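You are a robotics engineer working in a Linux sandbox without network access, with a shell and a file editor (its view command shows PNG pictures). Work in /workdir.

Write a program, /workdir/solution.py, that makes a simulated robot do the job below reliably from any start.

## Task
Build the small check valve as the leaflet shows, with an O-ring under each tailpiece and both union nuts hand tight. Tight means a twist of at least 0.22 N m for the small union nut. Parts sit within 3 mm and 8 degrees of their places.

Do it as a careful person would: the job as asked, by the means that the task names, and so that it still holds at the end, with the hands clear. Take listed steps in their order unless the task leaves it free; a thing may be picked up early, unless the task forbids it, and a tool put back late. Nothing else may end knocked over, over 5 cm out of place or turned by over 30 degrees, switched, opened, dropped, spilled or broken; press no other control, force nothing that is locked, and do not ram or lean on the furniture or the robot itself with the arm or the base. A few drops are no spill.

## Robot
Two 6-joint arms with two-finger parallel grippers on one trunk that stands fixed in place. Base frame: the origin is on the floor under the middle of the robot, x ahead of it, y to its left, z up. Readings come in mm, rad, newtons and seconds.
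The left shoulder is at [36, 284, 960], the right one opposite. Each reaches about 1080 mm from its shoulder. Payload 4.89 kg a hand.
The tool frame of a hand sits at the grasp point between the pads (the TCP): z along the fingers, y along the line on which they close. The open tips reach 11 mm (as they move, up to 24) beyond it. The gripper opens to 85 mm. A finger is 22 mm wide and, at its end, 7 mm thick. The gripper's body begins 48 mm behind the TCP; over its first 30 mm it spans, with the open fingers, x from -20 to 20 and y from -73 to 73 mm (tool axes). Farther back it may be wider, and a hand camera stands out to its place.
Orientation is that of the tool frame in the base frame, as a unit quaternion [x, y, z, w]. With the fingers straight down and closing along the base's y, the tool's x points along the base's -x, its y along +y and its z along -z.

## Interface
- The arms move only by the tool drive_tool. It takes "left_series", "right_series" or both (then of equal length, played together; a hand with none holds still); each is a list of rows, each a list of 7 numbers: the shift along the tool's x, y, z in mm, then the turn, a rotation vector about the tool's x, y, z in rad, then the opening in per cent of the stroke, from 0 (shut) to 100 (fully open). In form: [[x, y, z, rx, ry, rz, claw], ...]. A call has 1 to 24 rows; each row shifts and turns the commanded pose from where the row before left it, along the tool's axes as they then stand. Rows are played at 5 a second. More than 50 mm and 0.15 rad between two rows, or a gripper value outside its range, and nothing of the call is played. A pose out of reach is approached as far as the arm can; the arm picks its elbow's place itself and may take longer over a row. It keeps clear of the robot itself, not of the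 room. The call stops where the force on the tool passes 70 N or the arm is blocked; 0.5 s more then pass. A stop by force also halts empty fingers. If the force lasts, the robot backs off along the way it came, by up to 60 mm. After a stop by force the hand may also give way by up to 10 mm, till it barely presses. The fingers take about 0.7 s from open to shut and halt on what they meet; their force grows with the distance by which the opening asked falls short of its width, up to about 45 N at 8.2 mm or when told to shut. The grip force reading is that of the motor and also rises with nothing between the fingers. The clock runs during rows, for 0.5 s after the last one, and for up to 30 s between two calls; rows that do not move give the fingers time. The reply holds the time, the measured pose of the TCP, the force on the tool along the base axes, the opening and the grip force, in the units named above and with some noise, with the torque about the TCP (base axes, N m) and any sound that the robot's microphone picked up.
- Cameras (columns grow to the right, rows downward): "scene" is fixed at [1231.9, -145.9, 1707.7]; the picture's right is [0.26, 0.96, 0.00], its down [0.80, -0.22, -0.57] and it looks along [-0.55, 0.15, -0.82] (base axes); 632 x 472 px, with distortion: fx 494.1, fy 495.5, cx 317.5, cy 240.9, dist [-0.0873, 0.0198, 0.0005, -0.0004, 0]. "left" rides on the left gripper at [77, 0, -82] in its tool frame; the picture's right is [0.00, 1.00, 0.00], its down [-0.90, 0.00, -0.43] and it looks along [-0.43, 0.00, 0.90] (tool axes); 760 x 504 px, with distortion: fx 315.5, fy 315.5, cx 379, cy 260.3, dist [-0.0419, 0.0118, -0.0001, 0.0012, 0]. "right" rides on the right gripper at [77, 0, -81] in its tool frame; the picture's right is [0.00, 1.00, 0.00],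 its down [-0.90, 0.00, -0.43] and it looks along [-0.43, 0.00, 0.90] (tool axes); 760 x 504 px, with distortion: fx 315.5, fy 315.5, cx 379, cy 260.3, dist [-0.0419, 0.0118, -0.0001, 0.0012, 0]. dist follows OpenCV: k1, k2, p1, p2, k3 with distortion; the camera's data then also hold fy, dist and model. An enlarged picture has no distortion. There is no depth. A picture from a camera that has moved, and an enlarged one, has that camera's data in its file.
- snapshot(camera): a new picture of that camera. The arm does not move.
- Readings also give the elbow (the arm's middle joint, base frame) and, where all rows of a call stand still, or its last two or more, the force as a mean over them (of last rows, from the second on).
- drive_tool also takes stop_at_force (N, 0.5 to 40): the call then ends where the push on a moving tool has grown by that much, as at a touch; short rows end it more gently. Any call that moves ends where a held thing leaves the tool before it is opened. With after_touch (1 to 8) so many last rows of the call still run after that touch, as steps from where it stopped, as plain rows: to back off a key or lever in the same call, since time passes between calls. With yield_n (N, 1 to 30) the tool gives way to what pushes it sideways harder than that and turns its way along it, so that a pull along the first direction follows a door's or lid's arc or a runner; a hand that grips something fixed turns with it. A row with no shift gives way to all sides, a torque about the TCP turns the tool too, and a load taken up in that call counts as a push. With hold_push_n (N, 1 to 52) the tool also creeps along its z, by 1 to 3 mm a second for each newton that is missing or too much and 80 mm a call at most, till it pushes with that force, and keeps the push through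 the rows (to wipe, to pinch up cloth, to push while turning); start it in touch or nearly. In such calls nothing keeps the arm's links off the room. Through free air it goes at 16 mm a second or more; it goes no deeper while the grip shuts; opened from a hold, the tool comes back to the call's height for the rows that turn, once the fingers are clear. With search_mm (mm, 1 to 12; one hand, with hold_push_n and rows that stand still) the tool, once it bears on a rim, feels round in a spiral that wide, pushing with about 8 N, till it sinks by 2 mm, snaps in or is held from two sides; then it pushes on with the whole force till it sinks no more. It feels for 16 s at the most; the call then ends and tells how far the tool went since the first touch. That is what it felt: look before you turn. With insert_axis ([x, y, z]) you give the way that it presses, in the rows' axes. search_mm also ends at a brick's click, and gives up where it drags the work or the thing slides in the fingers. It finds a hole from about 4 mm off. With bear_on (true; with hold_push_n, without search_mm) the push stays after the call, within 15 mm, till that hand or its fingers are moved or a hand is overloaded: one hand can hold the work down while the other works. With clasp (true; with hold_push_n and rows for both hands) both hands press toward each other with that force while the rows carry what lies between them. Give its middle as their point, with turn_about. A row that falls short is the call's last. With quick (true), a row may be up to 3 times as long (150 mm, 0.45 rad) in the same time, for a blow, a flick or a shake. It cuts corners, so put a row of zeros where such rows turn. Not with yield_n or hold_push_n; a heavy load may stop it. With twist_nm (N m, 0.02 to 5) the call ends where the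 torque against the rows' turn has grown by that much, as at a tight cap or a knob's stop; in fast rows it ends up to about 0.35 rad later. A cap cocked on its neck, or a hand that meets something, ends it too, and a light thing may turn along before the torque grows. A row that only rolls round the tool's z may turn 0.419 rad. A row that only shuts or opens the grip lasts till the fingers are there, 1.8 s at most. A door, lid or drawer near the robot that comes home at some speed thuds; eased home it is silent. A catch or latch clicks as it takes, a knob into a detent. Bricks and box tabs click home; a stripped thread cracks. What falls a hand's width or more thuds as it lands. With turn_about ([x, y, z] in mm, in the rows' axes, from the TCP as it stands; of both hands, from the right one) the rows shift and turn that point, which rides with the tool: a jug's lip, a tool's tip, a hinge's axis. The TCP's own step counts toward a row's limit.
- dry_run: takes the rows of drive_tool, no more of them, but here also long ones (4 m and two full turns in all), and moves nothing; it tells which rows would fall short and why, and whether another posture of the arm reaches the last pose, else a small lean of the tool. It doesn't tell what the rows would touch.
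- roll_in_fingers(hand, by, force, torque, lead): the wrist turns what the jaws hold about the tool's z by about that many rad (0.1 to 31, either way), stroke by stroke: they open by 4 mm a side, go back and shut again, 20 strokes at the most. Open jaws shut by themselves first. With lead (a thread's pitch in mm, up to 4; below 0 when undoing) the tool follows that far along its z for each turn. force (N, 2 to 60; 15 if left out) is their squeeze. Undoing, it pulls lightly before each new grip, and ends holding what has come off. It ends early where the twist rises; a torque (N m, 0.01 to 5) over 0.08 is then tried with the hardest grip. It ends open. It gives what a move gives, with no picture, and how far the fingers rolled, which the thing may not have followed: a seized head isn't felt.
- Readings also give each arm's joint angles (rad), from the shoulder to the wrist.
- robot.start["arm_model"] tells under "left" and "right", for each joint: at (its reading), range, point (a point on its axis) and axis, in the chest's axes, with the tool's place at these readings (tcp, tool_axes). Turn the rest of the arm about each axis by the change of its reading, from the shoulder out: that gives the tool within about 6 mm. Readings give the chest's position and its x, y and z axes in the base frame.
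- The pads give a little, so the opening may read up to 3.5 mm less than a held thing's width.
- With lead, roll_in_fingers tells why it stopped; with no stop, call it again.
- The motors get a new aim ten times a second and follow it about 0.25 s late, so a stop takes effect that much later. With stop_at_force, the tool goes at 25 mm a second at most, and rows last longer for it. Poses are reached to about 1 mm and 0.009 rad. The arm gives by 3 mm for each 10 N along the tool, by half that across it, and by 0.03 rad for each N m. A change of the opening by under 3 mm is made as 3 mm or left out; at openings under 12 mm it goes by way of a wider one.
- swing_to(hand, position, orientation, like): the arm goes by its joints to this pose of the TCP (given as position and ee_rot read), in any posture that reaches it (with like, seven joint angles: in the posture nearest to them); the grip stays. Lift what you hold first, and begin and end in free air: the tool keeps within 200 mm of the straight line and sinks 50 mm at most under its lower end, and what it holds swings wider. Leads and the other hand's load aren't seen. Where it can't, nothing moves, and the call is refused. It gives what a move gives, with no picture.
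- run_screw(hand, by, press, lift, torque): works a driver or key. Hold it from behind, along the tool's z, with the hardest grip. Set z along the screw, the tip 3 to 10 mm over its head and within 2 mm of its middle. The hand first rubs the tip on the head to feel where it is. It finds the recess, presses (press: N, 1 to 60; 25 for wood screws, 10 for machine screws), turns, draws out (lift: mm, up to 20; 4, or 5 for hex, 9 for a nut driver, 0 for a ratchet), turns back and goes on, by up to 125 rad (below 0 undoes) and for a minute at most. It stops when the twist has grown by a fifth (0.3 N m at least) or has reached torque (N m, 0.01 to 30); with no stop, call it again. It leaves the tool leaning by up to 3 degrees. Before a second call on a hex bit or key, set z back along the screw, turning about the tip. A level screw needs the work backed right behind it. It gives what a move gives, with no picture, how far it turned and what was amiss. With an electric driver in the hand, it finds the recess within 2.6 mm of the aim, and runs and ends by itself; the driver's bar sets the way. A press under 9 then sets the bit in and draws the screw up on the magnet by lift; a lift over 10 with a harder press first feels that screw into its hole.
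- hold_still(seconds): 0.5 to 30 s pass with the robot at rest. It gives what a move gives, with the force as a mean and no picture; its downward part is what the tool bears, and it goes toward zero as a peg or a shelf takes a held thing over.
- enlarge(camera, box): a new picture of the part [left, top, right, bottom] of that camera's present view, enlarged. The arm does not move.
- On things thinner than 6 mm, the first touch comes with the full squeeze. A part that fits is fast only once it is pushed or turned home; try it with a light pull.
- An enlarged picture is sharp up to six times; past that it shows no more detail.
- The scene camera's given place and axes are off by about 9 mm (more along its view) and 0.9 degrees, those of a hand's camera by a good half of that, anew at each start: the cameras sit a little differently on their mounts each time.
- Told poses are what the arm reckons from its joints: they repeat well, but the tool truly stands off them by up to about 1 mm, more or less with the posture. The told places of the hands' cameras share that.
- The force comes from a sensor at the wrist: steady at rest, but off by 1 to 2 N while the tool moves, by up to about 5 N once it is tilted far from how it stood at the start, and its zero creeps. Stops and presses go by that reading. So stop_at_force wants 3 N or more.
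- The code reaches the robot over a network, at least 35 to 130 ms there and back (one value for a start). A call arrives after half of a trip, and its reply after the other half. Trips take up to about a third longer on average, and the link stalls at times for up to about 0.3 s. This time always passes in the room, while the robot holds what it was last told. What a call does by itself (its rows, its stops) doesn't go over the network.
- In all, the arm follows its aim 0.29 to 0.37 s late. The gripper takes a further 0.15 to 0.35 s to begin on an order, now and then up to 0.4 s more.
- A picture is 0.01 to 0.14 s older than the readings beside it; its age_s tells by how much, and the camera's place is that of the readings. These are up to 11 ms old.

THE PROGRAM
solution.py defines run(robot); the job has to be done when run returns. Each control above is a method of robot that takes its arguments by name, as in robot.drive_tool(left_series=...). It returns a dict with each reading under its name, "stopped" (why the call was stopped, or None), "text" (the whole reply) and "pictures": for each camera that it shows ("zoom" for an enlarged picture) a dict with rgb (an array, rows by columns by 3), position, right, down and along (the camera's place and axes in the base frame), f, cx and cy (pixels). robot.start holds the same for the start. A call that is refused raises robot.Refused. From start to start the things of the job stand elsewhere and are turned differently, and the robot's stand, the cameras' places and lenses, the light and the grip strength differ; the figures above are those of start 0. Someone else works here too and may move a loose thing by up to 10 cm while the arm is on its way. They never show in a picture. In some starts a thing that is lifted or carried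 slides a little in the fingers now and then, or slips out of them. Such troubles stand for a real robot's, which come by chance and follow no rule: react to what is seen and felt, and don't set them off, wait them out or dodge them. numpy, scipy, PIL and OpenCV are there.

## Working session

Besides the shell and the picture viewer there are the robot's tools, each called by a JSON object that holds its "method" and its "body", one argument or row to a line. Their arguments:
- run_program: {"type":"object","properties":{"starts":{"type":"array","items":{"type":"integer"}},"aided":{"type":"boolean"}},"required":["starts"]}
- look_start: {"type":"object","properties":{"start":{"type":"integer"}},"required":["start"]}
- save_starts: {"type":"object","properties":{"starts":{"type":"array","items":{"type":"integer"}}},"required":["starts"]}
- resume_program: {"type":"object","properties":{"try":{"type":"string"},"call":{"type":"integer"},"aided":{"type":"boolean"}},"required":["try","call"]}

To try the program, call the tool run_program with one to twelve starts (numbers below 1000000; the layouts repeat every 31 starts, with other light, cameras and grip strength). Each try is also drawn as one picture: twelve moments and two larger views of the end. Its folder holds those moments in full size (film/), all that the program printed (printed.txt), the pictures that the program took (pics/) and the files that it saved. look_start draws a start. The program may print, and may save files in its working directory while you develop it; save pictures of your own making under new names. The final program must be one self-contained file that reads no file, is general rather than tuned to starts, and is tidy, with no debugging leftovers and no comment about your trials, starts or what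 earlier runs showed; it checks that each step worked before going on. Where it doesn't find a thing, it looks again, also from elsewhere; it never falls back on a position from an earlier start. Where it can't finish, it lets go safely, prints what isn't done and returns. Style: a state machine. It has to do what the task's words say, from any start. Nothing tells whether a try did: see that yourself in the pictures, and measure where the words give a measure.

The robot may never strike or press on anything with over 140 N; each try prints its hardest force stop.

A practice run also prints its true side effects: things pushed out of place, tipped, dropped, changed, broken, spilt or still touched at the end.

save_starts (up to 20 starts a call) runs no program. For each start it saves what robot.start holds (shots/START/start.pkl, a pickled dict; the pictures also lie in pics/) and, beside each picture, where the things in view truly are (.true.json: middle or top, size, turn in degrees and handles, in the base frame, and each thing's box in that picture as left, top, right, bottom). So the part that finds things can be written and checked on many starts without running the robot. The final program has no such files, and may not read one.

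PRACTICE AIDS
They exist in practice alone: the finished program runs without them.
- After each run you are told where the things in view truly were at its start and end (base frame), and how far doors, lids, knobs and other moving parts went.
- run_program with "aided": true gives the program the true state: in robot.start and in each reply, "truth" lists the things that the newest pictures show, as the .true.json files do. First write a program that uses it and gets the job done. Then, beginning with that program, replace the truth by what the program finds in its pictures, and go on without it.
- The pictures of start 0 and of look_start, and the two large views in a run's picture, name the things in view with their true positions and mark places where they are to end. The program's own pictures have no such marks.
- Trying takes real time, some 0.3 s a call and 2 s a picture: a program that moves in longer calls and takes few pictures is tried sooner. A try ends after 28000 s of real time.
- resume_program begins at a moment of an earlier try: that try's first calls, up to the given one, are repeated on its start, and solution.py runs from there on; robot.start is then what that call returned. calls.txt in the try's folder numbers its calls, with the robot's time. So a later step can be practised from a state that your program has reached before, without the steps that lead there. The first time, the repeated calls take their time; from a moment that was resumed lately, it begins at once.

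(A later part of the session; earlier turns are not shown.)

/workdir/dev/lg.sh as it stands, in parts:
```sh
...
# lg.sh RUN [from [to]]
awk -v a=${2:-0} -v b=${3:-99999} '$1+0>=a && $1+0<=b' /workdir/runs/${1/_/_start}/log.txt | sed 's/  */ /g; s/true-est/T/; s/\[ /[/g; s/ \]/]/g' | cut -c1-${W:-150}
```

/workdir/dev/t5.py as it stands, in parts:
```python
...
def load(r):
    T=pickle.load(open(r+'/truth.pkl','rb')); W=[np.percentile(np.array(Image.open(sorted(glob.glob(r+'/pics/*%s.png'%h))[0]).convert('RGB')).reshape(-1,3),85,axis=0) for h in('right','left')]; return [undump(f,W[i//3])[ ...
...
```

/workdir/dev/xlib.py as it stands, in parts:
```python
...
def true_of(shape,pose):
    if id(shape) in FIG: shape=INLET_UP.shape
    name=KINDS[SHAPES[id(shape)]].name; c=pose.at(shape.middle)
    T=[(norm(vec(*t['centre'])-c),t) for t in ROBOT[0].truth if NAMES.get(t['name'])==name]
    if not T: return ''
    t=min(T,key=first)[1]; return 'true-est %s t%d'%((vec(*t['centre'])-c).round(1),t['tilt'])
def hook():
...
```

View /tmp/a.png

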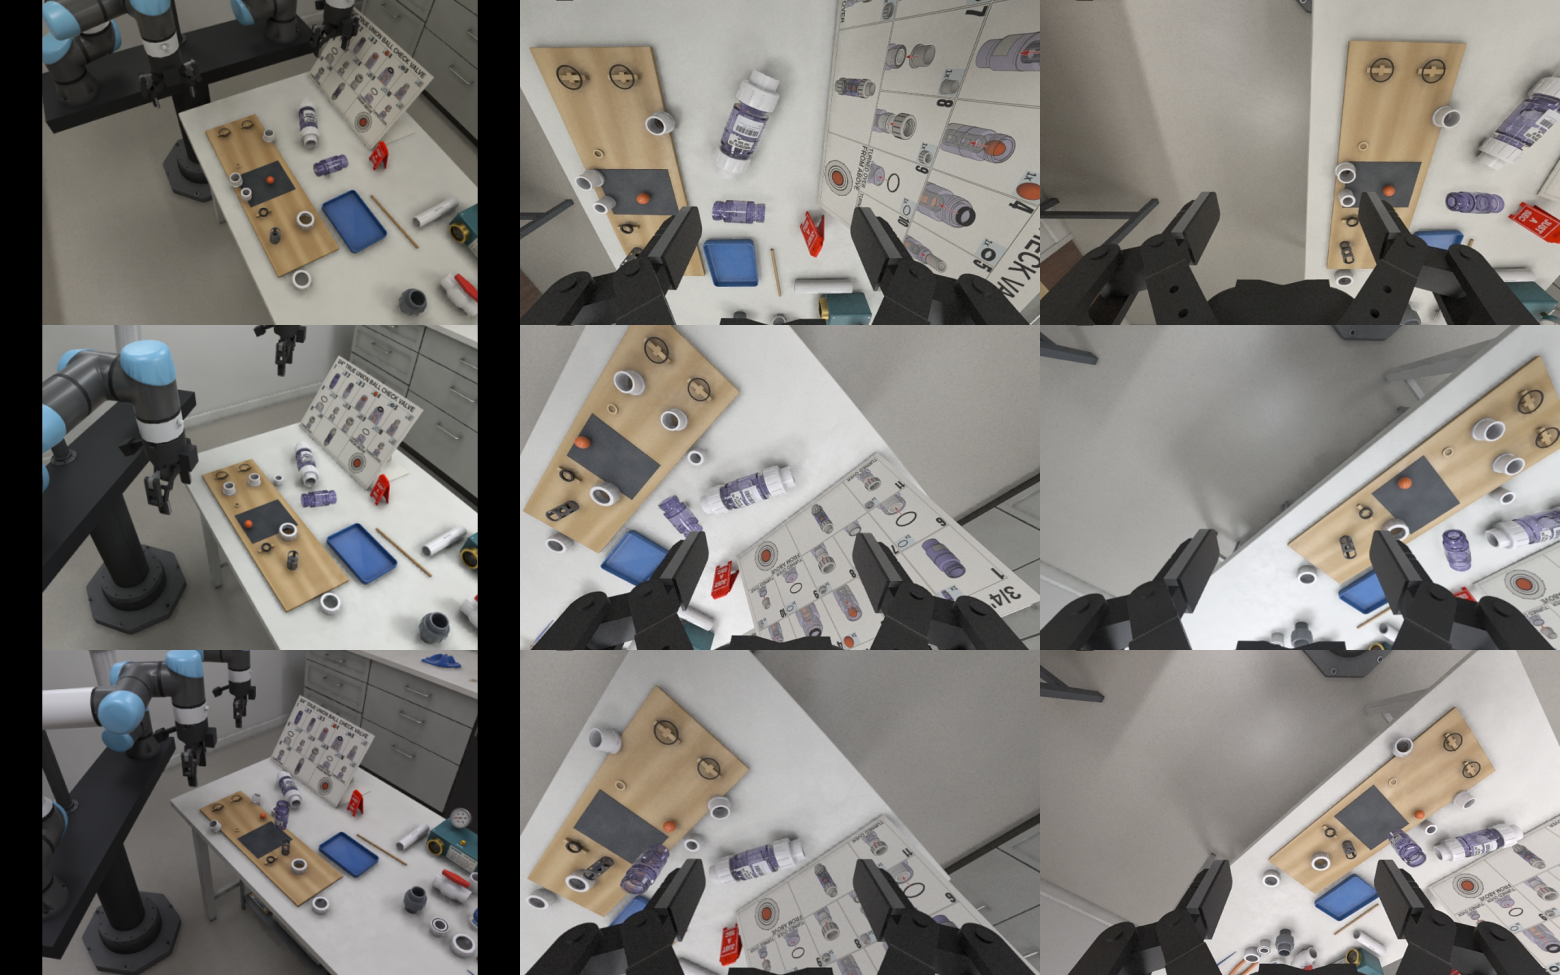

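```bash
cd /workdir; for s in 49 50 51 53 54 56 57 58; do echo "#$s"; grep -E "FORCED| ring |== CENTRE|PRINT.*ring|thud" runs/047_start$s/log.txt | sed 's/  */ /g;s/\[ /[/g;s/\. / /g;s/\.\]/]/g;s/ring //;s/ bt 0//' | cut -d' ' -f3- | cut -c1-70 | awk '{k=$0; sub(/tip.*/,"",k); if(k!=p) print; p=k}' | paste -sd'|' ; done
```

```text
#49
FORCED|moved [-1.1 -4 -4 ] t 0 tip [-1.1 11.6 -1.3] F 1.1|grip [-1.2 -4 -2 ] t 2 tip [-1 9.5 -1.6] F 2.6 bt 2|moved [-0.8 -5.3 -2 ] t 0 tip [0.1 14.6 -4 ] F 0.1|== CENTRE O-ring|grip [5.2 1.5 -2 ] t 0 tip [-15.9 -0.6 -63.3] F -0.2|moved [0.6 -5.4 -2 ] t 0 tip [0.6 2.7 3 ] F 0.8|moved [0.4 -2.2 -2 ] t 0 tip [0.5 9.9 -0.7] F 0.7|moved [0.7 -1.2 -2 ] t 0 tip [0.5 2.3 -27.6] F 0.2|PRINT press: the O-stands 2.9 mm proud|moved [0 0 -3] t 1 tip [0.5 15.7 -0.7] F 0.8 bt 180|grip [0 0 0] t 0 tip [0.3 15.7 -0.8] F 0.0 bt 180|moved [0 0 0] t 0 tip [0.9 18.6 -1.5] F -0.4 bt 180
#50
FORCED|moved [3.4 2.4 -2 ] t 0 tip [2.5 18.1 -0.3] F 0.1|grip [3.4 2.4 -2 ] t 0 tip [2.5 18.1 -0.3] F 0.1|moved [3.4 2.4 -2 ] t 0 tip [2.6 20.6 -2.4] F -0.2|== CENTRE O-ring|grip [0.8 -4 -2 ] t 0 tip [-18.9 2.3 -61.8] F -0.4|moved [-0 -4.1 -2 ] t 0 tip [0.8 3.5 2.2] F 0.2|moved [0.2 1 -1 ] t 0 tip [0.5 11.4 -0.5] F -0.6|moved [0 0 -3] t 0 tip [-1.1 15.8 -0.8] F 2.4 bt 180|grip [0.2 2.2 -2 ] t 2 tip [-0.7 14.9 -1.2] F 3.3 bt 178|moved [0 0 0] t 0 tip [-1.2 19.2 -2.2] F -0.4 bt 180
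#51
moved [-0.7 4.1 -3 ] t 0 tip [-0.5 18.4 2 ] F 0.8|grip [-0.7 4.1 -2 ] t 0 tip [-0.5 18.3 2.1] F 0.8|moved [-0.7 4.1 -2 ] t 0 tip [-0.3 20.7 1.2] F 0.3|== CENTRE O-ring|grip [4 -1.1 -2 ] t 0 tip [-16.3 -4.1 -48.7] F 0.2|moved [-0.8 4 -2 ] t 0 tip [-0.8 -1.6 2.8] F 0.3|moved [-12.9 -22.5 -6 ] t 12 tip [-0.5 -10.1 -0.7] F -0.4|moved [-32.7 -42.7 102 ] t 180 tip [-0.5 -2.2 -27.7] F -0.4|PRINT check: the O-is not in its place|moved [0.8 -1.2 -6 ] t 0 tip [1.4 13.6 -1.4] F 1.0|grip [0 0 -1] t 0 tip [0.5 14.7 -2.5] F 0.6|moved [0 0 -1] t 0 tip [0.9 17.2 -3.9] F 0.8|FORCED|moved [-1.7 4.1 -1 ] t 180 tip [-2.5 20.7 -0.9] F 1.5 bt 180|grip [-2.7 4.2 -1 ] t 180 tip [-2.6 19.6 -1 ] F 0.3 bt 180|moved [-1.8 3.1 -1 ] t 180 tip [-2.8 22.5 -3.2] F -0.7 bt 180|== CENTRE O-ring|grip [-1 -3.5 -1 ] t 180 tip [-14 0.8 -59.3] F -0.2 bt 180|moved [-0.4 3.6 -1 ] t 180 tip [-1 -2.4 3.4] F -0.2 bt 180|moved [-0.4 1.3 -1 ] t 180 tip [-0.6 -9.1 0.2] F -0.4 bt 180|== CENTRE O-ring|grip [-0.1 -1.4 -1 ] t 180 tip [-14.6 -0.6 -59.2] F 0.2 bt 180|moved [-0.2 -1.4 -1 ] t 180 tip [-0.6 4.7 1.7] F 0.4 bt 180|moved [-0.8 -0.6 1 ] t 180 tip [-0.1 8.9 0.1] F 0.0 bt 180
#53
!! stopped in row 11 (right hand): the held thing left the tool; the c|FORCED|moved [-2.1 -3.5 -3 ] t 0 tip [-1.6 12.3 -0.3] F 1.1|grip [-3.1 -3.2 -2 ] t 0 tip [-1.7 12.5 -1.4] F 0.5|moved [-3.1 -3.2 -2 ] t 0 tip [-0.8 14.8 -3.1] F -0.3|== CENTRE O-ring|grip [4.2 -1.5 -2 ] t 0 tip [-14.3 2.6 -61.2] F 0.5|moved [-0.2 -4.5 -2 ] t 0 tip [0.4 3.4 2.5] F 0.9|moved [1.2 -2.8 -2 ] t 0 tip [0.1 9.6 -1 ] F 0.6|== CENTRE O-ring|grip [3 0.4 -2 ] t 0 tip [-14.6 3.8 -60.6] F 0.9|moved [-0.4 -3 -2 ] t 0 tip [-0.5 4.6 1.9] F 1.0|moved [-11.2 -7.4 -1 ] t 41 tip [0.7 8.2 -0.9] F 0.9|moved [-13.5 -9.1 4 ] t 68 tip [-0 1.8 -28.2] F 0.0|PRINT check: the O-is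 not in its place|moved [0 0 -4] t 0 tip [0.5 15.7 -1.4] F 3.6|grip [0 0 -4] t 13 tip [0.5 15.7 -0.2] F 1.1|moved [0 0 -4] t 13 tip [0.3 18.5 -0.3] F 0.7|moved [1 -0.3 -4 ] t 15 tip [1.3 18.4 -1.3] F 0.7|PRINT fetch: no O-is in sight|PRINT fetch: the left hand cannot get at the O-ring|PRINT not done: O-ring, tailpiece, union nut
#54
moved [0.1 1 -3 ] t 0 tip [-0.1 17 -1.2] F 0.1|grip [0 0 -1] t 0 tip [-0.2 16.9 -1.4] F 0.0|moved [0 0 -1] t 0 tip [0.3 19.5 -3.2] F -0.2|FORCED|moved [3.8 -2 -4 ] t 0 tip [3.5 13.1 -1.5] F 0.3 bt 180|grip [4 -2.9 -1 ] t 0 tip [3.5 13 -1.6] F -0.5 bt 180|moved [4 -2.9 -1 ] t 0 tip [3.6 15.9 -3.6] F -0.7 bt 180|== CENTRE O-ring|grip [-4.9 -0.8 -1 ] t 0 tip [-19.1 3.1 -51.6] F -0.1 bt 180|moved [0.2 -5 -1 ] t 0 tip [0.5 2.3 3.8] F -0.2 bt 180|moved [0 0 103] t 180 tip [0.4 9.9 0.5] F -1.2 bt 180|PRINT check: the O-is not in its place|!! stopped in row 2 (right hand): the held thing left the tool; the co|moved [-0.9 0.5 -1 ] t 180 tip [-0.7 16.3 -0.6] F -0.1 bt 180|grip [0 0 1] t 180 tip [-0.8 16.3 -0.5] F 0.0 bt 180|moved [0 0 1] t 180 tip [-0.8 19.2 -2.7] F -0.4 bt 180
#56
FORCED|moved [-3.4 1.3 -3 ] t 1 tip [-3.4 17.4 -1.3] F -0.6|grip [-4.6 2 -2 ] t 0 tip [-3.7 17.7 -1.4] F -0.8|moved [-4.6 2 -2 ] t 0 tip [-4.1 21 -2.3] F -0.7|== CENTRE O-ring|grip [-3.2 -3.9 -2 ] t 0 tip [-16.2 1.7 -48 ] F -0.4|moved [-0.4 5 -2 ] t 0 tip [-0.3 -1.9 3.6] F -0.7|moved [-27.2 -54.7 102 ] t 180 tip [-0.4 -10.6 -0.5] F -0.2|moved [-27.6 -54.5 102 ] t 180 tip [-0.2 -2.5 -27.3] F -1.3|PRINT check: the O-is not in its place|moved [-0.2 1 -4 ] t 0 tip [-0.2 16.3 -1 ] F 1.5|grip [0 0 -1] t 0 tip [-0.1 16.2 -0.4] F -0.5|moved [0 0 -1] t 0 tip [-0.5 18.7 -1.5] F -0.8|PRINT not done: O-ring, tailpiece, union nut
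#57
FORCED|moved [-2.8 3.2 -1 ] t 1 tip [-1.6 19 1 ] F 1.5|grip [-2.8 3.2 -2 ] t 0 tip [-1.6 19 0.1] F 0.1|moved [-2.8 3.2 -2 ] t 0 tip [-2.1 21.5 -2.3] F -0.1|== CENTRE O-ring|grip [-3 -3 -2] t 0 tip [-16.4 -2.8 -55 ] F 0.3|moved [-0.4 4.2 -2 ] t 0 tip [0.6 -3.3 2.6] F 0.3|moved [-0.6 -0.8 -1 ] t 0 tip [1.3 -10.7 -1 ] F -0.1|moved [0.5 -0.9 -6 ] t 0 tip [-0 14.4 -2.4] F 1.2 bt 180|grip [0 0 0] t 0 tip [-0.1 14.4 -2.3] F 0.9 bt 180|moved [0 0 0] t 0 tip [0.3 17.5 -3.3] F 0.8 bt 180|!! stopped in row 9 (right hand): the held thing left the tool; the co
#58
!! stopped in row 12 (left hand): the held thing left the tool; the co|FORCED|moved [1.6 -4.7 -3 ] t 0 tip [0.7 11 -1.5] F 1.7|grip [0.7 -4.4 -2 ] t 2 tip [0.1 9.1 -2.6] F 3.4 bt 2|moved [1.3 -5.7 -2 ] t 0 tip [0.7 14 -5.3] F 1.0|== CENTRE O-ring|grip [4.6 3.6 -2 ] t 0 tip [-17 -6 -68.4] F 1.5|moved [0.6 -5.8 -2 ] t 0 tip [0.8 0.8 2.3] F 0.6|moved [-17 46.5 102 ] t 180 tip [0.1 9.8 -0.9] F 0.2|PRINT check: the O-is not in its place|moved [0 0 -4] t 0 tip [-0.6 16 -2.2] F 1.3|grip [0 0 -1] t 0 tip [-1.2 14.1 -2.1] F 1.0|moved [0 0 -1] t 0 tip [-1.5 16.8 -4.3] F 0.6|PRINT fetch: no O-is at [707 112 773]|PRINT fetch: no O-is at [707 109 774]|PRINT fetch: no O-is at [707 109 773]|PRINT fetch: no O-is in sight|PRINT not done: O-ring, tailpiece, union nut
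```

```bash
cd /workdir; n=$(grep -n "== CENTRE" runs/047_start51/log.txt | head -1 | cut -d: -f1); sed -n "$((n-38)),$((n-10))p" runs/047_start51/log.txt | sed 's/  */ /g;s/\[ /[/g;s/true-est/T/' | grep -v "measure" | cut -c1-130; echo; grep -n "ring grip" runs/047_start53/log.txt | tail -1; n=$(grep -n "ring grip" runs/047_start53/log.txt | tail -1 | cut -d: -f1);  sed -n "$((n-7)),$((n+30))p" runs/047_start53/log.txt | sed 's/  */ /g;s/\[ /[/g;s/true-est/T/' | awk '/measure/{if(++c>3)next}1' | cut -c1-130
```

```text
238 382s circles 15.67 [63, 64] 0.97 [728. -72.2 876.1] d [0.8 0. ]
238 382s == PRESS carrier
246 395s feel press True short [0.5 0.3 3.7] at [728.7 -72. 899.6] w 0.0
248 400s !! snap
252 405s feel press True short [0.4 0.2 11.5] at [729. -72. 898.5] w 0.0
253 406s == FETCH O-ring
260 417s grasp right cost 7 lean 20 tilt 21 0.1s
263 421s pick O_RING 67 1.00 d(tool) [-0.2 -0.3 -0.3] [-0.2 -20. ] w 12.0 T [0.3 -0.1 -0.2] t0
267 427s feel pick True short [-0.2 0.2 1.3] at [491.9 -149.9 798.2] w 12.0
273 434s sight O_RING 68 0.97 d(tool) [-0.1 -1.9 0.1] [-0.1 -26. ] w 6.0 T [0.8 0.6 -0.4] t6
273 434s == INSERT O-ring
280 447s circles 15.67 [69, 70] 0.89 [727.5 -72.3 876.1] d [-0.5 -0.1]
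282 450s sight O_RING 71 1.00 d(tool) [-0. 0.1 0.1] [-0.1 -26.5] w 5.6 T [0.1 0.2 0.2] t0
288 457s feel insert True short [0.2 0.2 4.8] at [731.9 -47.6 899.3] w 5.6
290 458s sight O_RING 72 1.00 d(tool) [-0. 0. 0.] [-0.1 -26.7] w 5.6 T [0.8 -0.3 -0.3] t1
296 467s circles 15.67 [73, 74] 0.92 [727.5 -72.3 876.1] d [0. 0.]
298 470s sight O_RING 75 0.99 d(tool) [0.1 0.1 0.1] [-0.1 -27.1] w 5.6 T [0.6 0.1 -0.2] t0
304 478s feel insert True short [1. -0. -0.1] at [703.5 -70. 894.2] w 5.6
305 478s ring moved [-0.7 4.1 -3. ] t 0 tip [-0.5 18.4 2. ] F 0.8 bt 0
306 480s ring grip [-0.7 4.1 -2. ] t 0 tip [-0.5 18.3 2.1] F 0.8 bt 0
307 481s ring moved [-0.7 4.1 -2. ] t 0 tip [-0.3 20.7 1.2] F 0.3 bt 0
308 481s shed O_RING 76 0.95 d(tool) [-0.1 0.9 0.8] [-0.2 -26.7] w 12.0 T [1. 0.3 0.4] t0
308 481s shed O_RING 76 0.95 d(tool) [-0.3 2.4 2.7] [-0.2 -26.7] w 12.0 T [1. 0.3 0.4] t0
310 483s == CHECK O-ring
316 492s circles 15.67 [77, 78] 0.87 [733.5 -72.5 876.1] d [6. -0.2]

188:424 707s   ring grip [ 0.  0. -4.] t 13 tip [ 0.5 15.7 -0.2] F 1.1 bt 0
408 682s feel pick True short [0.1 -0.1 0.3] at [395.5 0.2 801.1] w 11.5
411 685s sight O_RING 102 1.00 d(tool) [-0.1 -0. 0. ] [0.5 -9.9] w 6.5 T [0.1 -0.4 -0.4] t1
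411 685s == INSERT O-ring
418 699s circles 15.67 [103, 104] 0.88 [652.5 74.6 875.8] d [0.8 0.6]
420 701s sight O_RING 105 1.00 d(tool) [-0.1 0.1 0.3] [0.8 -10.5] w 6.5 T [-0.3 -0.6 0.1] t1
422 704s feel insert False short [-0.5 -0.3 1.5] at [657.8 93.3 900. ] w 6.5
423 705s ring moved [0. 0. -4.] t 0 tip [0.5 15.7 -1.4] F 3.6 bt 0
424 707s ring grip [0. 0. -4.] t 13 tip [0.5 15.7 -0.2] F 1.1 bt 0
425 708s ring moved [0. 0. -4.] t 13 tip [0.3 18.5 -0.3] F 0.7 bt 0
426 709s ring moved [1. -0.3 -4. ] t 15 tip [1.3 18.4 -1.3] F 0.7 bt 0
427 709s shed O_RING 106 0.57 d(tool) [0.6 1.1 0.8] [0.1 -14.2] w 11.9 T [0.3 -1.3 1.9] t15
427 709s shed O_RING 106 0.67 d(tool) [0.1 0.7 1. ] [5.4 -9.4] w 11.9 T [-0.3 -1. 0.4] t15
429 711s == CHECK O-ring
435 719s circles 15.67 [107, 108] 0.98 [651.7 74.2 875.8] d [-0.8 -0.4]
435 719s == PRESS O-ring
439 727s !! stopped in row 15 (right hand): the force on the tool changed by as mu snap
439 727s feel press True short [-0.1 -0.1 3.4] at [651.5 74.1 898.8] w 28.1
443 734s feel press True short [0. -0.1 14.3] at [651.7 74.3 899.1] w 28.1
444 735s == FETCH tailpiece
451 747s measure TAILPIECE [109, 110] 0.60 [483.3 55.5 769.5] d [-0.6 0.9 -0.9] [-0.5 0. ] T [-0.2 -0.5 -0. ] t0
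451 747s measure TAILPIECE [109, 110] 0.35 [482.4 54.6 787.3] d [0.1 -0.1 -9.2] [0.06 0.06 -1. ] T [-0.3 -0.5 9.2] t0
451 747s grasp right cost -2 lean 0 tilt 1 0.3s
454 752s pick TAILPIECE 111 0.74 d(tool) [0.1 0.2 -0.6] [-0.9 -0.1] w 51.8 T [0. -0.6 -0.7] t0
456 755s feel pick False short [-0. 0.1 0.4] at [483. 55.7 802.8] w 51.8
459 758s sight TAILPIECE 112 0.70 d(tool) [-0. -0. -0.6] [-0.8 -0. ] w 34.6 T [0.1 -0.2 0.1] t1
459 758s == INSERT tailpiece
465 769s circles 15.67 [113, 114] 0.97 [652.5 74.7 875.8] d [0.9 0.5]
467 771s sight TAILPIECE 115 0.70 d(tool) [-0.1 0.1 0.2] [-0.7 -0.2] w 34.6 T [0.1 0.1 0.1] t0
471 777s feel insert True short [-0.1 0.5 2.9] at [652.4 75.3 908.8] w 34.6
473 779s == CHECK tailpiece
479 787s measure TAILPIECE [116, 117] 0.72 [652.2 74.9 876. ] d [-0.3 0.4 0.2] [0.2 0.9] T [-0.3 -0.1 -0.5] t0
479 787s == FETCH union nut
487 807s grasp left cost 8 lean 0 tilt 19 0.4s
490 811s pick NUT 120 0.87 d(tool) [0.2 -0.4 -0.5] [0.9 0.2] w 64.4 T [0. -0.1 -0.8] t20
492 814s feel pick False short [0.1 0.1 -0.2] at [726.6 146.6 792.7] w 64.4
```

```bash
cd /workdir; n=$(grep -n "does not go onto" runs/047_start57/log.txt | head -1 | cut -d: -f1); sed -n "$((n-22)),\$p" runs/047_start57/log.txt | sed 's/  */ /g;s/\[ /[/g;s/true-est/T/' | cut -c1-135 | grep -v "SETBACK\|RECOVER\|== SURVEY" | head -75
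```

```text
508 848s == CHECK O-ring
514 858s circles 10.5 [113, 114] 0.88 [730.6 11. 903.2] d [0.3 -0. ]
514 858s == PRESS O-ring
518 866s !! stopped in row 15 (left hand): the force on the tool changed by as muc snap
518 866s feel press True short [0.3 -0.3 3.5] at [730.9 10.6 926.2] w 27.9
522 873s feel press True short [-0.3 0.1 14.3] at [730.6 10.7 926.4] w 27.9
523 874s == FETCH tailpiece
530 886s measure TAILPIECE [115, 116] 0.74 [773.9 -98.1 770.5] d [0.9 0.6 -0.4] [0.6 -4.8] T [-0.1 -0.8 0.1] t4
530 886s measure TAILPIECE [115, 116] 0.37 [770.6 -100.9 796.7] d [-3.1 -0.6 -0.7] [0.03 0.08 -1. ] T [3. -0.1 0.8] t4
530 886s grasp left cost -0 lean 0 tilt 5 0.3s
533 889s pick TAILPIECE 117 0.71 d(tool) [0.4 0.3 -1. ] [-0.1 -0.8] w 51.9 T [-0.4 -1.1 -0.9] t4
539 896s feel pick False short [-0.5 -0.2 -0.3] at [773.8 -101. 802.9] w 51.9
542 900s sight TAILPIECE 118 0.70 d(tool) [0.1 -0.6 -1. ] [0.2 -0.4] w 33.9 T [-0.5 -1.2 -0.6] t4
542 900s == INSERT tailpiece
548 910s circles 10.5 [119, 120] 0.85 [730.5 11.1 903.2] d [-0.1 0.1]
550 912s sight TAILPIECE 121 0.54 d(tool) [4.6 1.3 -0.4] [-3.4 0.3] w 33.9 T [4.8 1.1 -6.1] t1
552 915s feel insert True short [-0.2 -0.1 8.2] at [734.3 11.5 940.2] w 33.9
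554 916s sight TAILPIECE 122 0.52 d(tool) [0.4 -2.3 -1. ] [-3.9 2. ] w 33.9 T [3.9 3.1 -6.1] t3
560 924s circles 10.5 [123, 124] 0.83 [730.5 11.2 903.2] d [0.1 0.1]
562 926s sight TAILPIECE 125 0.58 d(tool) [-2.5 1.7 0.2] [-4.7 1.2] w 33.9 T [0.2 -2.7 -6.3] t3
568 933s feel insert True short [-0.4 -0.5 8.6] at [729.2 9.2 939.8] w 33.9
570 934s sight TAILPIECE 126 0.54 d(tool) [0.3 -0.3 0. ] [-6.3 3.2] w 33.9 T [0.1 -3.1 -5.1] t1
570 934s PRINT insert: the tailpiece does not go onto the valve
573 940s sight TAILPIECE 127 0.56 d(tool) [3. 0.9 -0.4] [-7.5 1.9] w 33.9 T [4.2 -5.6 -6.2] t3
575 944s feel put_down True short [-0.3 0.2 13.9] at [610.5 -83.6 807.5] w 33.9
603 993s survey body [730 11 850] t0 | n nut [1023 -62 783] t0 | piece [612 -85 784] t0
603 993s == STAND tailpiece
603 993s == CHECK tailpiece
609 1014s measure TAILPIECE [134, 135] 0.62 [729.2 9.8 886.3] d [-0.7 -1.5 -16.9] [0.1 -0.7] T [1.8 1.4 -114.8] t180
609 1014s measure TAILPIECE [134, 135] 0.56 [728.1 10.1 883.2] d [-2.1 -1.3 -15. ] [-1. -1.] T [3.2 1.2 -111.7] t180
609 1014s measure TAILPIECE [134, 135] 0.59 [728.6 10.6 883.3] d [-1.9 -0.9 -10. ] [-1.8 -1.7] T [2.9 0.9 -111.8] t180
609 1014s measure TAILPIECE [134, 135] 0.54 [725.2 9.8 893.3] d [-5.1 -1.2 -11.9] [19.2 0.2] T [1.3 1.1 -121. ] t180
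609 1014s measure TAILPIECE [134, 135] 0.57 [726.7 10.8 891.9] d [-3.2 -1.5 -13.2] [14.7 9.2] T [0.9 -2. -119.8] t180
609 1014s measure TAILPIECE [134, 135] 0.57 [727.4 9.6 892.6] d [-2.2 -2.7 -12.4] [1.3 15.5] T [3.3 -2.2 -120.6] t180
609 1014s measure TAILPIECE [134, 135] 0.68 [730.3 10.1 888.4] d [0.9 -2.1 -16.5] [-11.9 9.7] T [3.5 -1.4 -116.4] t180
609 1014s measure TAILPIECE [134, 135] 0.58 [733.6 9.6 891.5] d [3.9 -1.5 -13.8] [-19.1 0.1] T [1.9 1.4 -119.2] t180
609 1014s measure TAILPIECE [134, 135] 0.66 [732. 12.9 886.6] d [2.1 2.7 -18.5] [-13.8 -10.7] T [2.3 0.6 -114.5] t180
609 1014s measure TAILPIECE [134, 135] 0.60 [729.4 13.8 894.8] d [-0.3 2.8 -10.5] [0.9 -19.8] T [1.4 1.9 -122.5] t180
609 1014s measure TAILPIECE [134, 135] 0.60 [726.6 11.6 893.3] d [-4.2 0.6 -11.9] [11. -13.9] T [1.8 2.7 -121.1] t180
609 1014s == FETCH tailpiece
616 1027s measure TAILPIECE [136, 137] 0.73 [611.8 -85.2 770.7] d [0.3 -0.2 -0.2] [0.3 0.2] T [1.1 0.1 -1.2] t0
616 1027s measure TAILPIECE [136, 137] 0.35 [610.6 -84.9 787.3] d [0.2 0.2 -10.3] [0.11 -0. -0.99] T [0.9 -0.1 9.1] t0
616 1027s grasp right cost -2 lean 0 tilt 0 0.3s
619 1031s pick TAILPIECE 138 0.13 d(tool) [3.9 -4.3 2. ] [0. -0.1] w 52.5 T [22.4 85.9 0.8] t0
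619 1031s PRINT fetch: no tailpiece is at [612. -85. 784.]
643 1071s survey n nut [1022 -62 783] t0 | piece [631 -4 784] t0 | body [730 10 850] t0
643 1071s == STAND tailpiece
643 1071s == CHECK tailpiece
649 1093s measure TAILPIECE [145, 146] 0.61 [730. 10.2 886.3] d [0.4 0.9 -16.9] [0.1 1.2] T [1. 0.6 -114.8] t180
649 1093s measure TAILPIECE [145, 146] 0.57 [728.2 9.5 882.7] d [-1.7 0. -15.6] [-1.1 0.4] T [3. 1.4 -111.2] t180
649 1093s measure TAILPIECE [145, 146] 0.62 [728.6 10.2 882.8] d [-0.5 0.8 -10.4] [2.3 0.8] T [1.9 0.6 -111.3] t180
649 1093s measure TAILPIECE [145, 146] 0.57 [726.9 10.4 892.1] d [-3.4 0.2 -13.1] [17.6 -2.9] T [-0.1 1.3 -119.9] t180
649 1093s measure TAILPIECE [145, 146] 0.60 [728.3 9.8 889.2] d [-2. -0.3 -15.8] [11.5 11.8] T [-0. -1.6 -117.2] t180
649 1093s measure TAILPIECE [145, 146] 0.56 [728.2 8.3 892.4] d [-1.6 -1.6 -12.8] [-0.8 18.3] T [3. -1.7 -120.2] t180
649 1093s measure TAILPIECE [145, 146] 0.64 [730.6 10.5 888.7] d [1.5 -0.3 -16.3] [-12.2 9.2] T [3.3 -1.6 -116.7] t180
649 1093s measure TAILPIECE [145, 146] 0.60 [733.2 9.8 891.7] d [3.9 -0.5 -13.5] [-18.9 -3.2] T [2.2 1.9 -119.5] t180
649 1093s measure TAILPIECE [145, 146] 0.64 [732.5 11.9 885.1] d [3.1 3.6 -20. ] [-13.5 -9. ] T [1.7 1.3 -113. ] t180
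649 1093s measure TAILPIECE [145, 146] 0.58 [728.4 12. 891.7] d [-1.1 3.4 -13.4] [0.5 -16.3] T [2.5 2.9 -119.6] t180
649 1093s measure TAILPIECE [145, 146] 0.56 [726.7 11.2 893.1] d [-2.7 1.8 -12.3] [15.3 -13.8] T [0.6 3. -120.7] t180
649 1093s == FETCH tailpiece
656 1106s measure TAILPIECE [147, 148] 0.73 [631.5 -5.1 770.5] d [1. -0.9 -0.4] [0.3 0.5] T [1.4 -0. -1. ] t0
656 1106s measure TAILPIECE [147, 148] 0.32 [630.9 -5.1 787.3] d [0.4 0.1 -10.1] [0.08 0.02 -1. ] T [1. -0.1 9.2] t0
656 1106s grasp right cost -2 lean 0 tilt 1 0.3s
659 1110s pick TAILPIECE 149 0.73 d(tool) [-0.2 -0. -1. ] [0.2 -0.1] w 52.5 T [1.3 -0.1 -2. ] t0
661 1113s feel pick False short [0.4 0.2 -0.6] at [632.1 -4.6 802.7] w 52.5
664 1117s sight TAILPIECE 150 0.73 d(tool) [0. -0.2 -0.8] [0.5 0.1] w 33.9 T [0.9 0.2 -0.7] t0
664 1117s == INSERT tailpiece
670 1127s circles 10.5 [151, 152] 0.93 [729.7 10.9 903.2] d [0.1 1.4]
672 1129s sight TAILPIECE 153 0.75 d(tool) [-0.2 -0.1 0.4] [0.2 -0.1] w 33.9 T [1. -0.3 -0.9] t0
674 1132s feel insert True short [0.6 -0.8 3.7] at [730.7 10.1 935.9] w 33.9
676 1135s == CHECK tailpiece
682 1143s measure TAILPIECE [154, 155] 0.76 [730.2 9.8 903.5] d [0.6 -0.9 0.2] [0.4 0.8] T [0.7 0. 0. ] t0
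682 1143s == FETCH union nut
689 1154s measure NUT [156, 157] 0.77 [1022.7 -62.4 770.4] d [0.3 -0.1 -0.5] [-0.9 0.1] T [0.5 -0.6 -0.4] t0
689 1154s measure NUT [156, 157] 0.46 [1022.8 -62.3 791.8] d [-0.2 0.1 -2.6] [-0.05 0. -1. ] T [0.8 -0.7 2.2] t0
```

```bash
cd /workdir; f(){ sed 's/  */ /g;s/\[ /[/g;s/true-est/T/' | cut -c1-150 | grep -v "SETBACK\|RECOVER\|== SURVEY"; }; n=$(grep -n "== TURN_OVER" runs/047_start56/log.txt | head -1 | cut -d: -f1); sed -n "$n,+16p" runs/047_start56/log.txt | f; grep -m3 survey runs/047_start56/log.txt | f;  echo; grep -B3 -A3 "PRINT" runs/047_start52/log.txt | head -9 | f; echo; grep -B3 -A1 "PRINT" runs/047_start58/log.txt | f | cut -c1-130 | grep -v "twist\|measure O_RING.*t180" | head -34
```

```text
535 890s == TURN_OVER O-ring
540 899s circles 10.5 [120] 0.92 [626.5 33.9 1029.3] d [-0.7 -0.6]
542 904s feel turn_over False short [-0.2 0.3 0.5] at [624.9 36. 1016.6] w 70.6
551 934s feel put_down True short [0.2 -1.1 7.8] at [670. -130.6 887.9] w 48.8
553 937s == STAND O-ring
560 949s measure FIG [121, 122] 0.51 [669.6 -131.1 796.9] d [-0.5 -0.2 0.3] [0. -0.2] T [0.4 0.2 0.1] t180
560 949s grasp left cost -2 lean 0 tilt 0 0.2s
563 953s pick FIG 123 0.59 d(tool) [0.4 0.1 -1.1] [0. -0.] w 64.0 T [0.6 -0.1 -0.9] t180
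563 953s PRINT stand: no body is at [670. -131. 849.]
589 1004s survey -ring [760 -60 771] t0 | n nut [1059 -173 780] t22 | piece [780 -166 780] t22 | body [670 -130 849] t0
589 1004s == STAND O-ring
596 1026s measure FIG [130, 131] 0.55 [670.2 -130.9 797.2] d [0.7 -0.8 0.1] [0.1 -0. ] T [-0.3 -0.1 -0.2] t180
596 1026s grasp right cost -2 lean 0 tilt 0 0.3s
599 1032s pick FIG 132 0.62 d(tool) [0.5 0.1 -0.7] [0.6 0.2] w 64.4 T [0.3 0.1 -0.9] t180
61 106s survey n nut [971 -15 782] t0 | seal [894 -111 781] t0 | -ring [564 -14 780] t0 | body [780 -3 822] t0 | cage [881 15 795] t0 | -ring [564 -10
308 499s survey n nut [971 -15 782] t0 | piece [582 -164 780] t21 | body [782 -3 822] t0 | -ring [564 -100 780] t0 | piece [780 -166 780] t21 | n nut 
589 1004s survey -ring [760 -60 771] t0 | n nut [1059 -173 780] t22 | piece [780 -166 780] t22 | body [670 -130 849] t0

138 244s measure BALL [38, 39] 1.00 [806.5 11.9 771.7] d [-0.6 1.5 1.1] [0. 0.] T [0.5 -0.9 -0.2] t0
138 244s grasp right cost 10 lean 8 tilt 8 0.7s
141 252s pick BALL 40 0.08 d(tool) [-3.5 -4.4 -1.7] [8.1 -0.1] w 38.4 T [-5.2 -0.5 -1.4] t0
141 252s PRINT fetch: no ball is at [806. 12. 783.]
--
183 338s measure BALL [49, 50] 1.00 [806.6 11.9 771.7] d [-0.5 -0.2 1.2] [0. 0.] T [0.4 -0.9 -0.2] t0

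209 363s measure CARRIER [56, 57] 0.63 [618.2 182.7 776.3] d [-0. 0.6 0.3] [-0.02 -1. -0.04] T [0.1 -0.3 -0.8] t90
216 376s measure CARRIER [58, 59] 0.71 [617.6 155.2 775.7] d [-0.1 -0.1 0.1] [0.02 1. -0. ] T [0.1 0.4 -0.6] t90
216 376s measure CARRIER [58, 59] 0.66 [617.9 182.4 776.5] d [-0.1 0.3 0.5] [-0.02 -1. -0.02] T [0.3 0.1 -1.1] t90
216 376s PRINT fetch: the left hand cannot get at the carrier
--
287 528s feel pick False short [0.6 0.2 0.2] at [596.3 -28. 800.4] w 43.9
290 531s sight CARRIER 76 0.93 d(tool) [0.3 0.6 -0.6] [49.5 -0.2] w 30.4 T [0.6 -0.7 0.3] t90
292 542s !! stopped in row 12 (left hand): the held thing left the tool; the comma thud
292 542s PRINT fetch: the left arm was stopped: stopped in row 12 (left hand): the held thing left the tool; the commanded pose is
--
420 756s PRINT check: the O-ring is not in its place
--
636 1136s PRINT nut tight at 0.36 N m
636 1136s == TURN_OVER O-ring
--
672 1208s pick O_RING 153 1.00 d(tool) [0.1 -0.3 -0.2] [-0.1 -0. ] w 12.1 T [0.5 -0.4 -0. ] t180
674 1211s feel pick True short [0.2 -0.3 2.5] at [714.8 125.2 795.4] w 12.1
676 1214s !! stopped in row 1 (left hand): the force on the tool passed its limit a 
678 1217s PRINT fetch: no O-ring is at [707. 112. 773.]
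--
720 1308s grasp right cost 9 lean 10 tilt 10 0.0s
723 1314s pick O_RING 164 1.00 d(tool) [0.1 -0.1 -0.5] [-0. -9.9] w 12.1 T [-0.8 0.4 -1.1] t180
725 1317s feel pick True short [0.1 0.5 4. ] at [706.8 128.3 796.4] w 12.1
729 1324s PRINT fetch: no O-ring is at [707. 109. 774.]
--
768 1405s grasp right cost 9 lean 10 tilt 10 0.0s
771 1410s pick O_RING 175 1.00 d(tool) [0.2 0.1 -0.5] [-0.2 -9.6] w 12.1 T [-0.6 0.2 -0.9] t180
775 1416s feel pick True short [0.2 1.2 3.7] at [706.8 128.9 796.1] w 12.1
779 1422s PRINT fetch: no O-ring is at [707. 109. 773.]
--
805 1468s == STAND O-ring
812 1492s measure FIG [182, 183] 0.54 [682.3 -2.6 799.6] d [0.8 0.4 1.8] [0. 0.1] T [-0.3 0.5 -0.6] t180
812 1492s == FETCH O-ring
812 1492s PRINT fetch: no O-ring is in sight
```

```bash
cd /workdir; ls runs/00[2-4]*/ runs/00[2-4]*/pics pics | head -50 | tr '\n' ' '; python3 - <<'EOF'
import glob,json
print(open(glob.glob('/workdir/start0/pics/000_scene*.json')[0]).read()[:200])
for f in glob.glob('/workdir/shots/pics/*scene*.true.json')[:1]:
    for t in json.load(open(f)): print(str(t)[:170])
EOF
```

```text
pics:  runs/002_start10/: calls.txt film film.png pics printed.txt solution.py  runs/002_start10/pics: 000_left.json 000_left.png 000_right.json 000_right.png 000_scene.json 000_scene.png 001_zoom.json 001_zoom.png 002_zoom.json 002_zoom.png  runs/003_start10/: calls.txt film film.png pics printed.txt solution.py  runs/003_start10/pics: 000_left.json 000_left.png 000_right.json 000_right.png 000_scene.json 000_scene.png 001_zoom.json 001_zoom.png 002_zoom.json 002_zoom.png 003_zoom.json 003_zoom.png 004_zoom.json 004_zoom.png 005_zoom.json 005_zoom.png 006_zoom.json 006_zoom.png 007_left.json {"position": [1231.9, -145.9, 1707.7], "right": [0.2629, 0.9648, 0.0], "down": [0.7958, -0.2169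, -0.5654], "along": [-0.5455, 0.1487, -0.8248], "f": 494.1, "cx": 317.5, "cy": 240.9, "fy": 495.5, "dist
```

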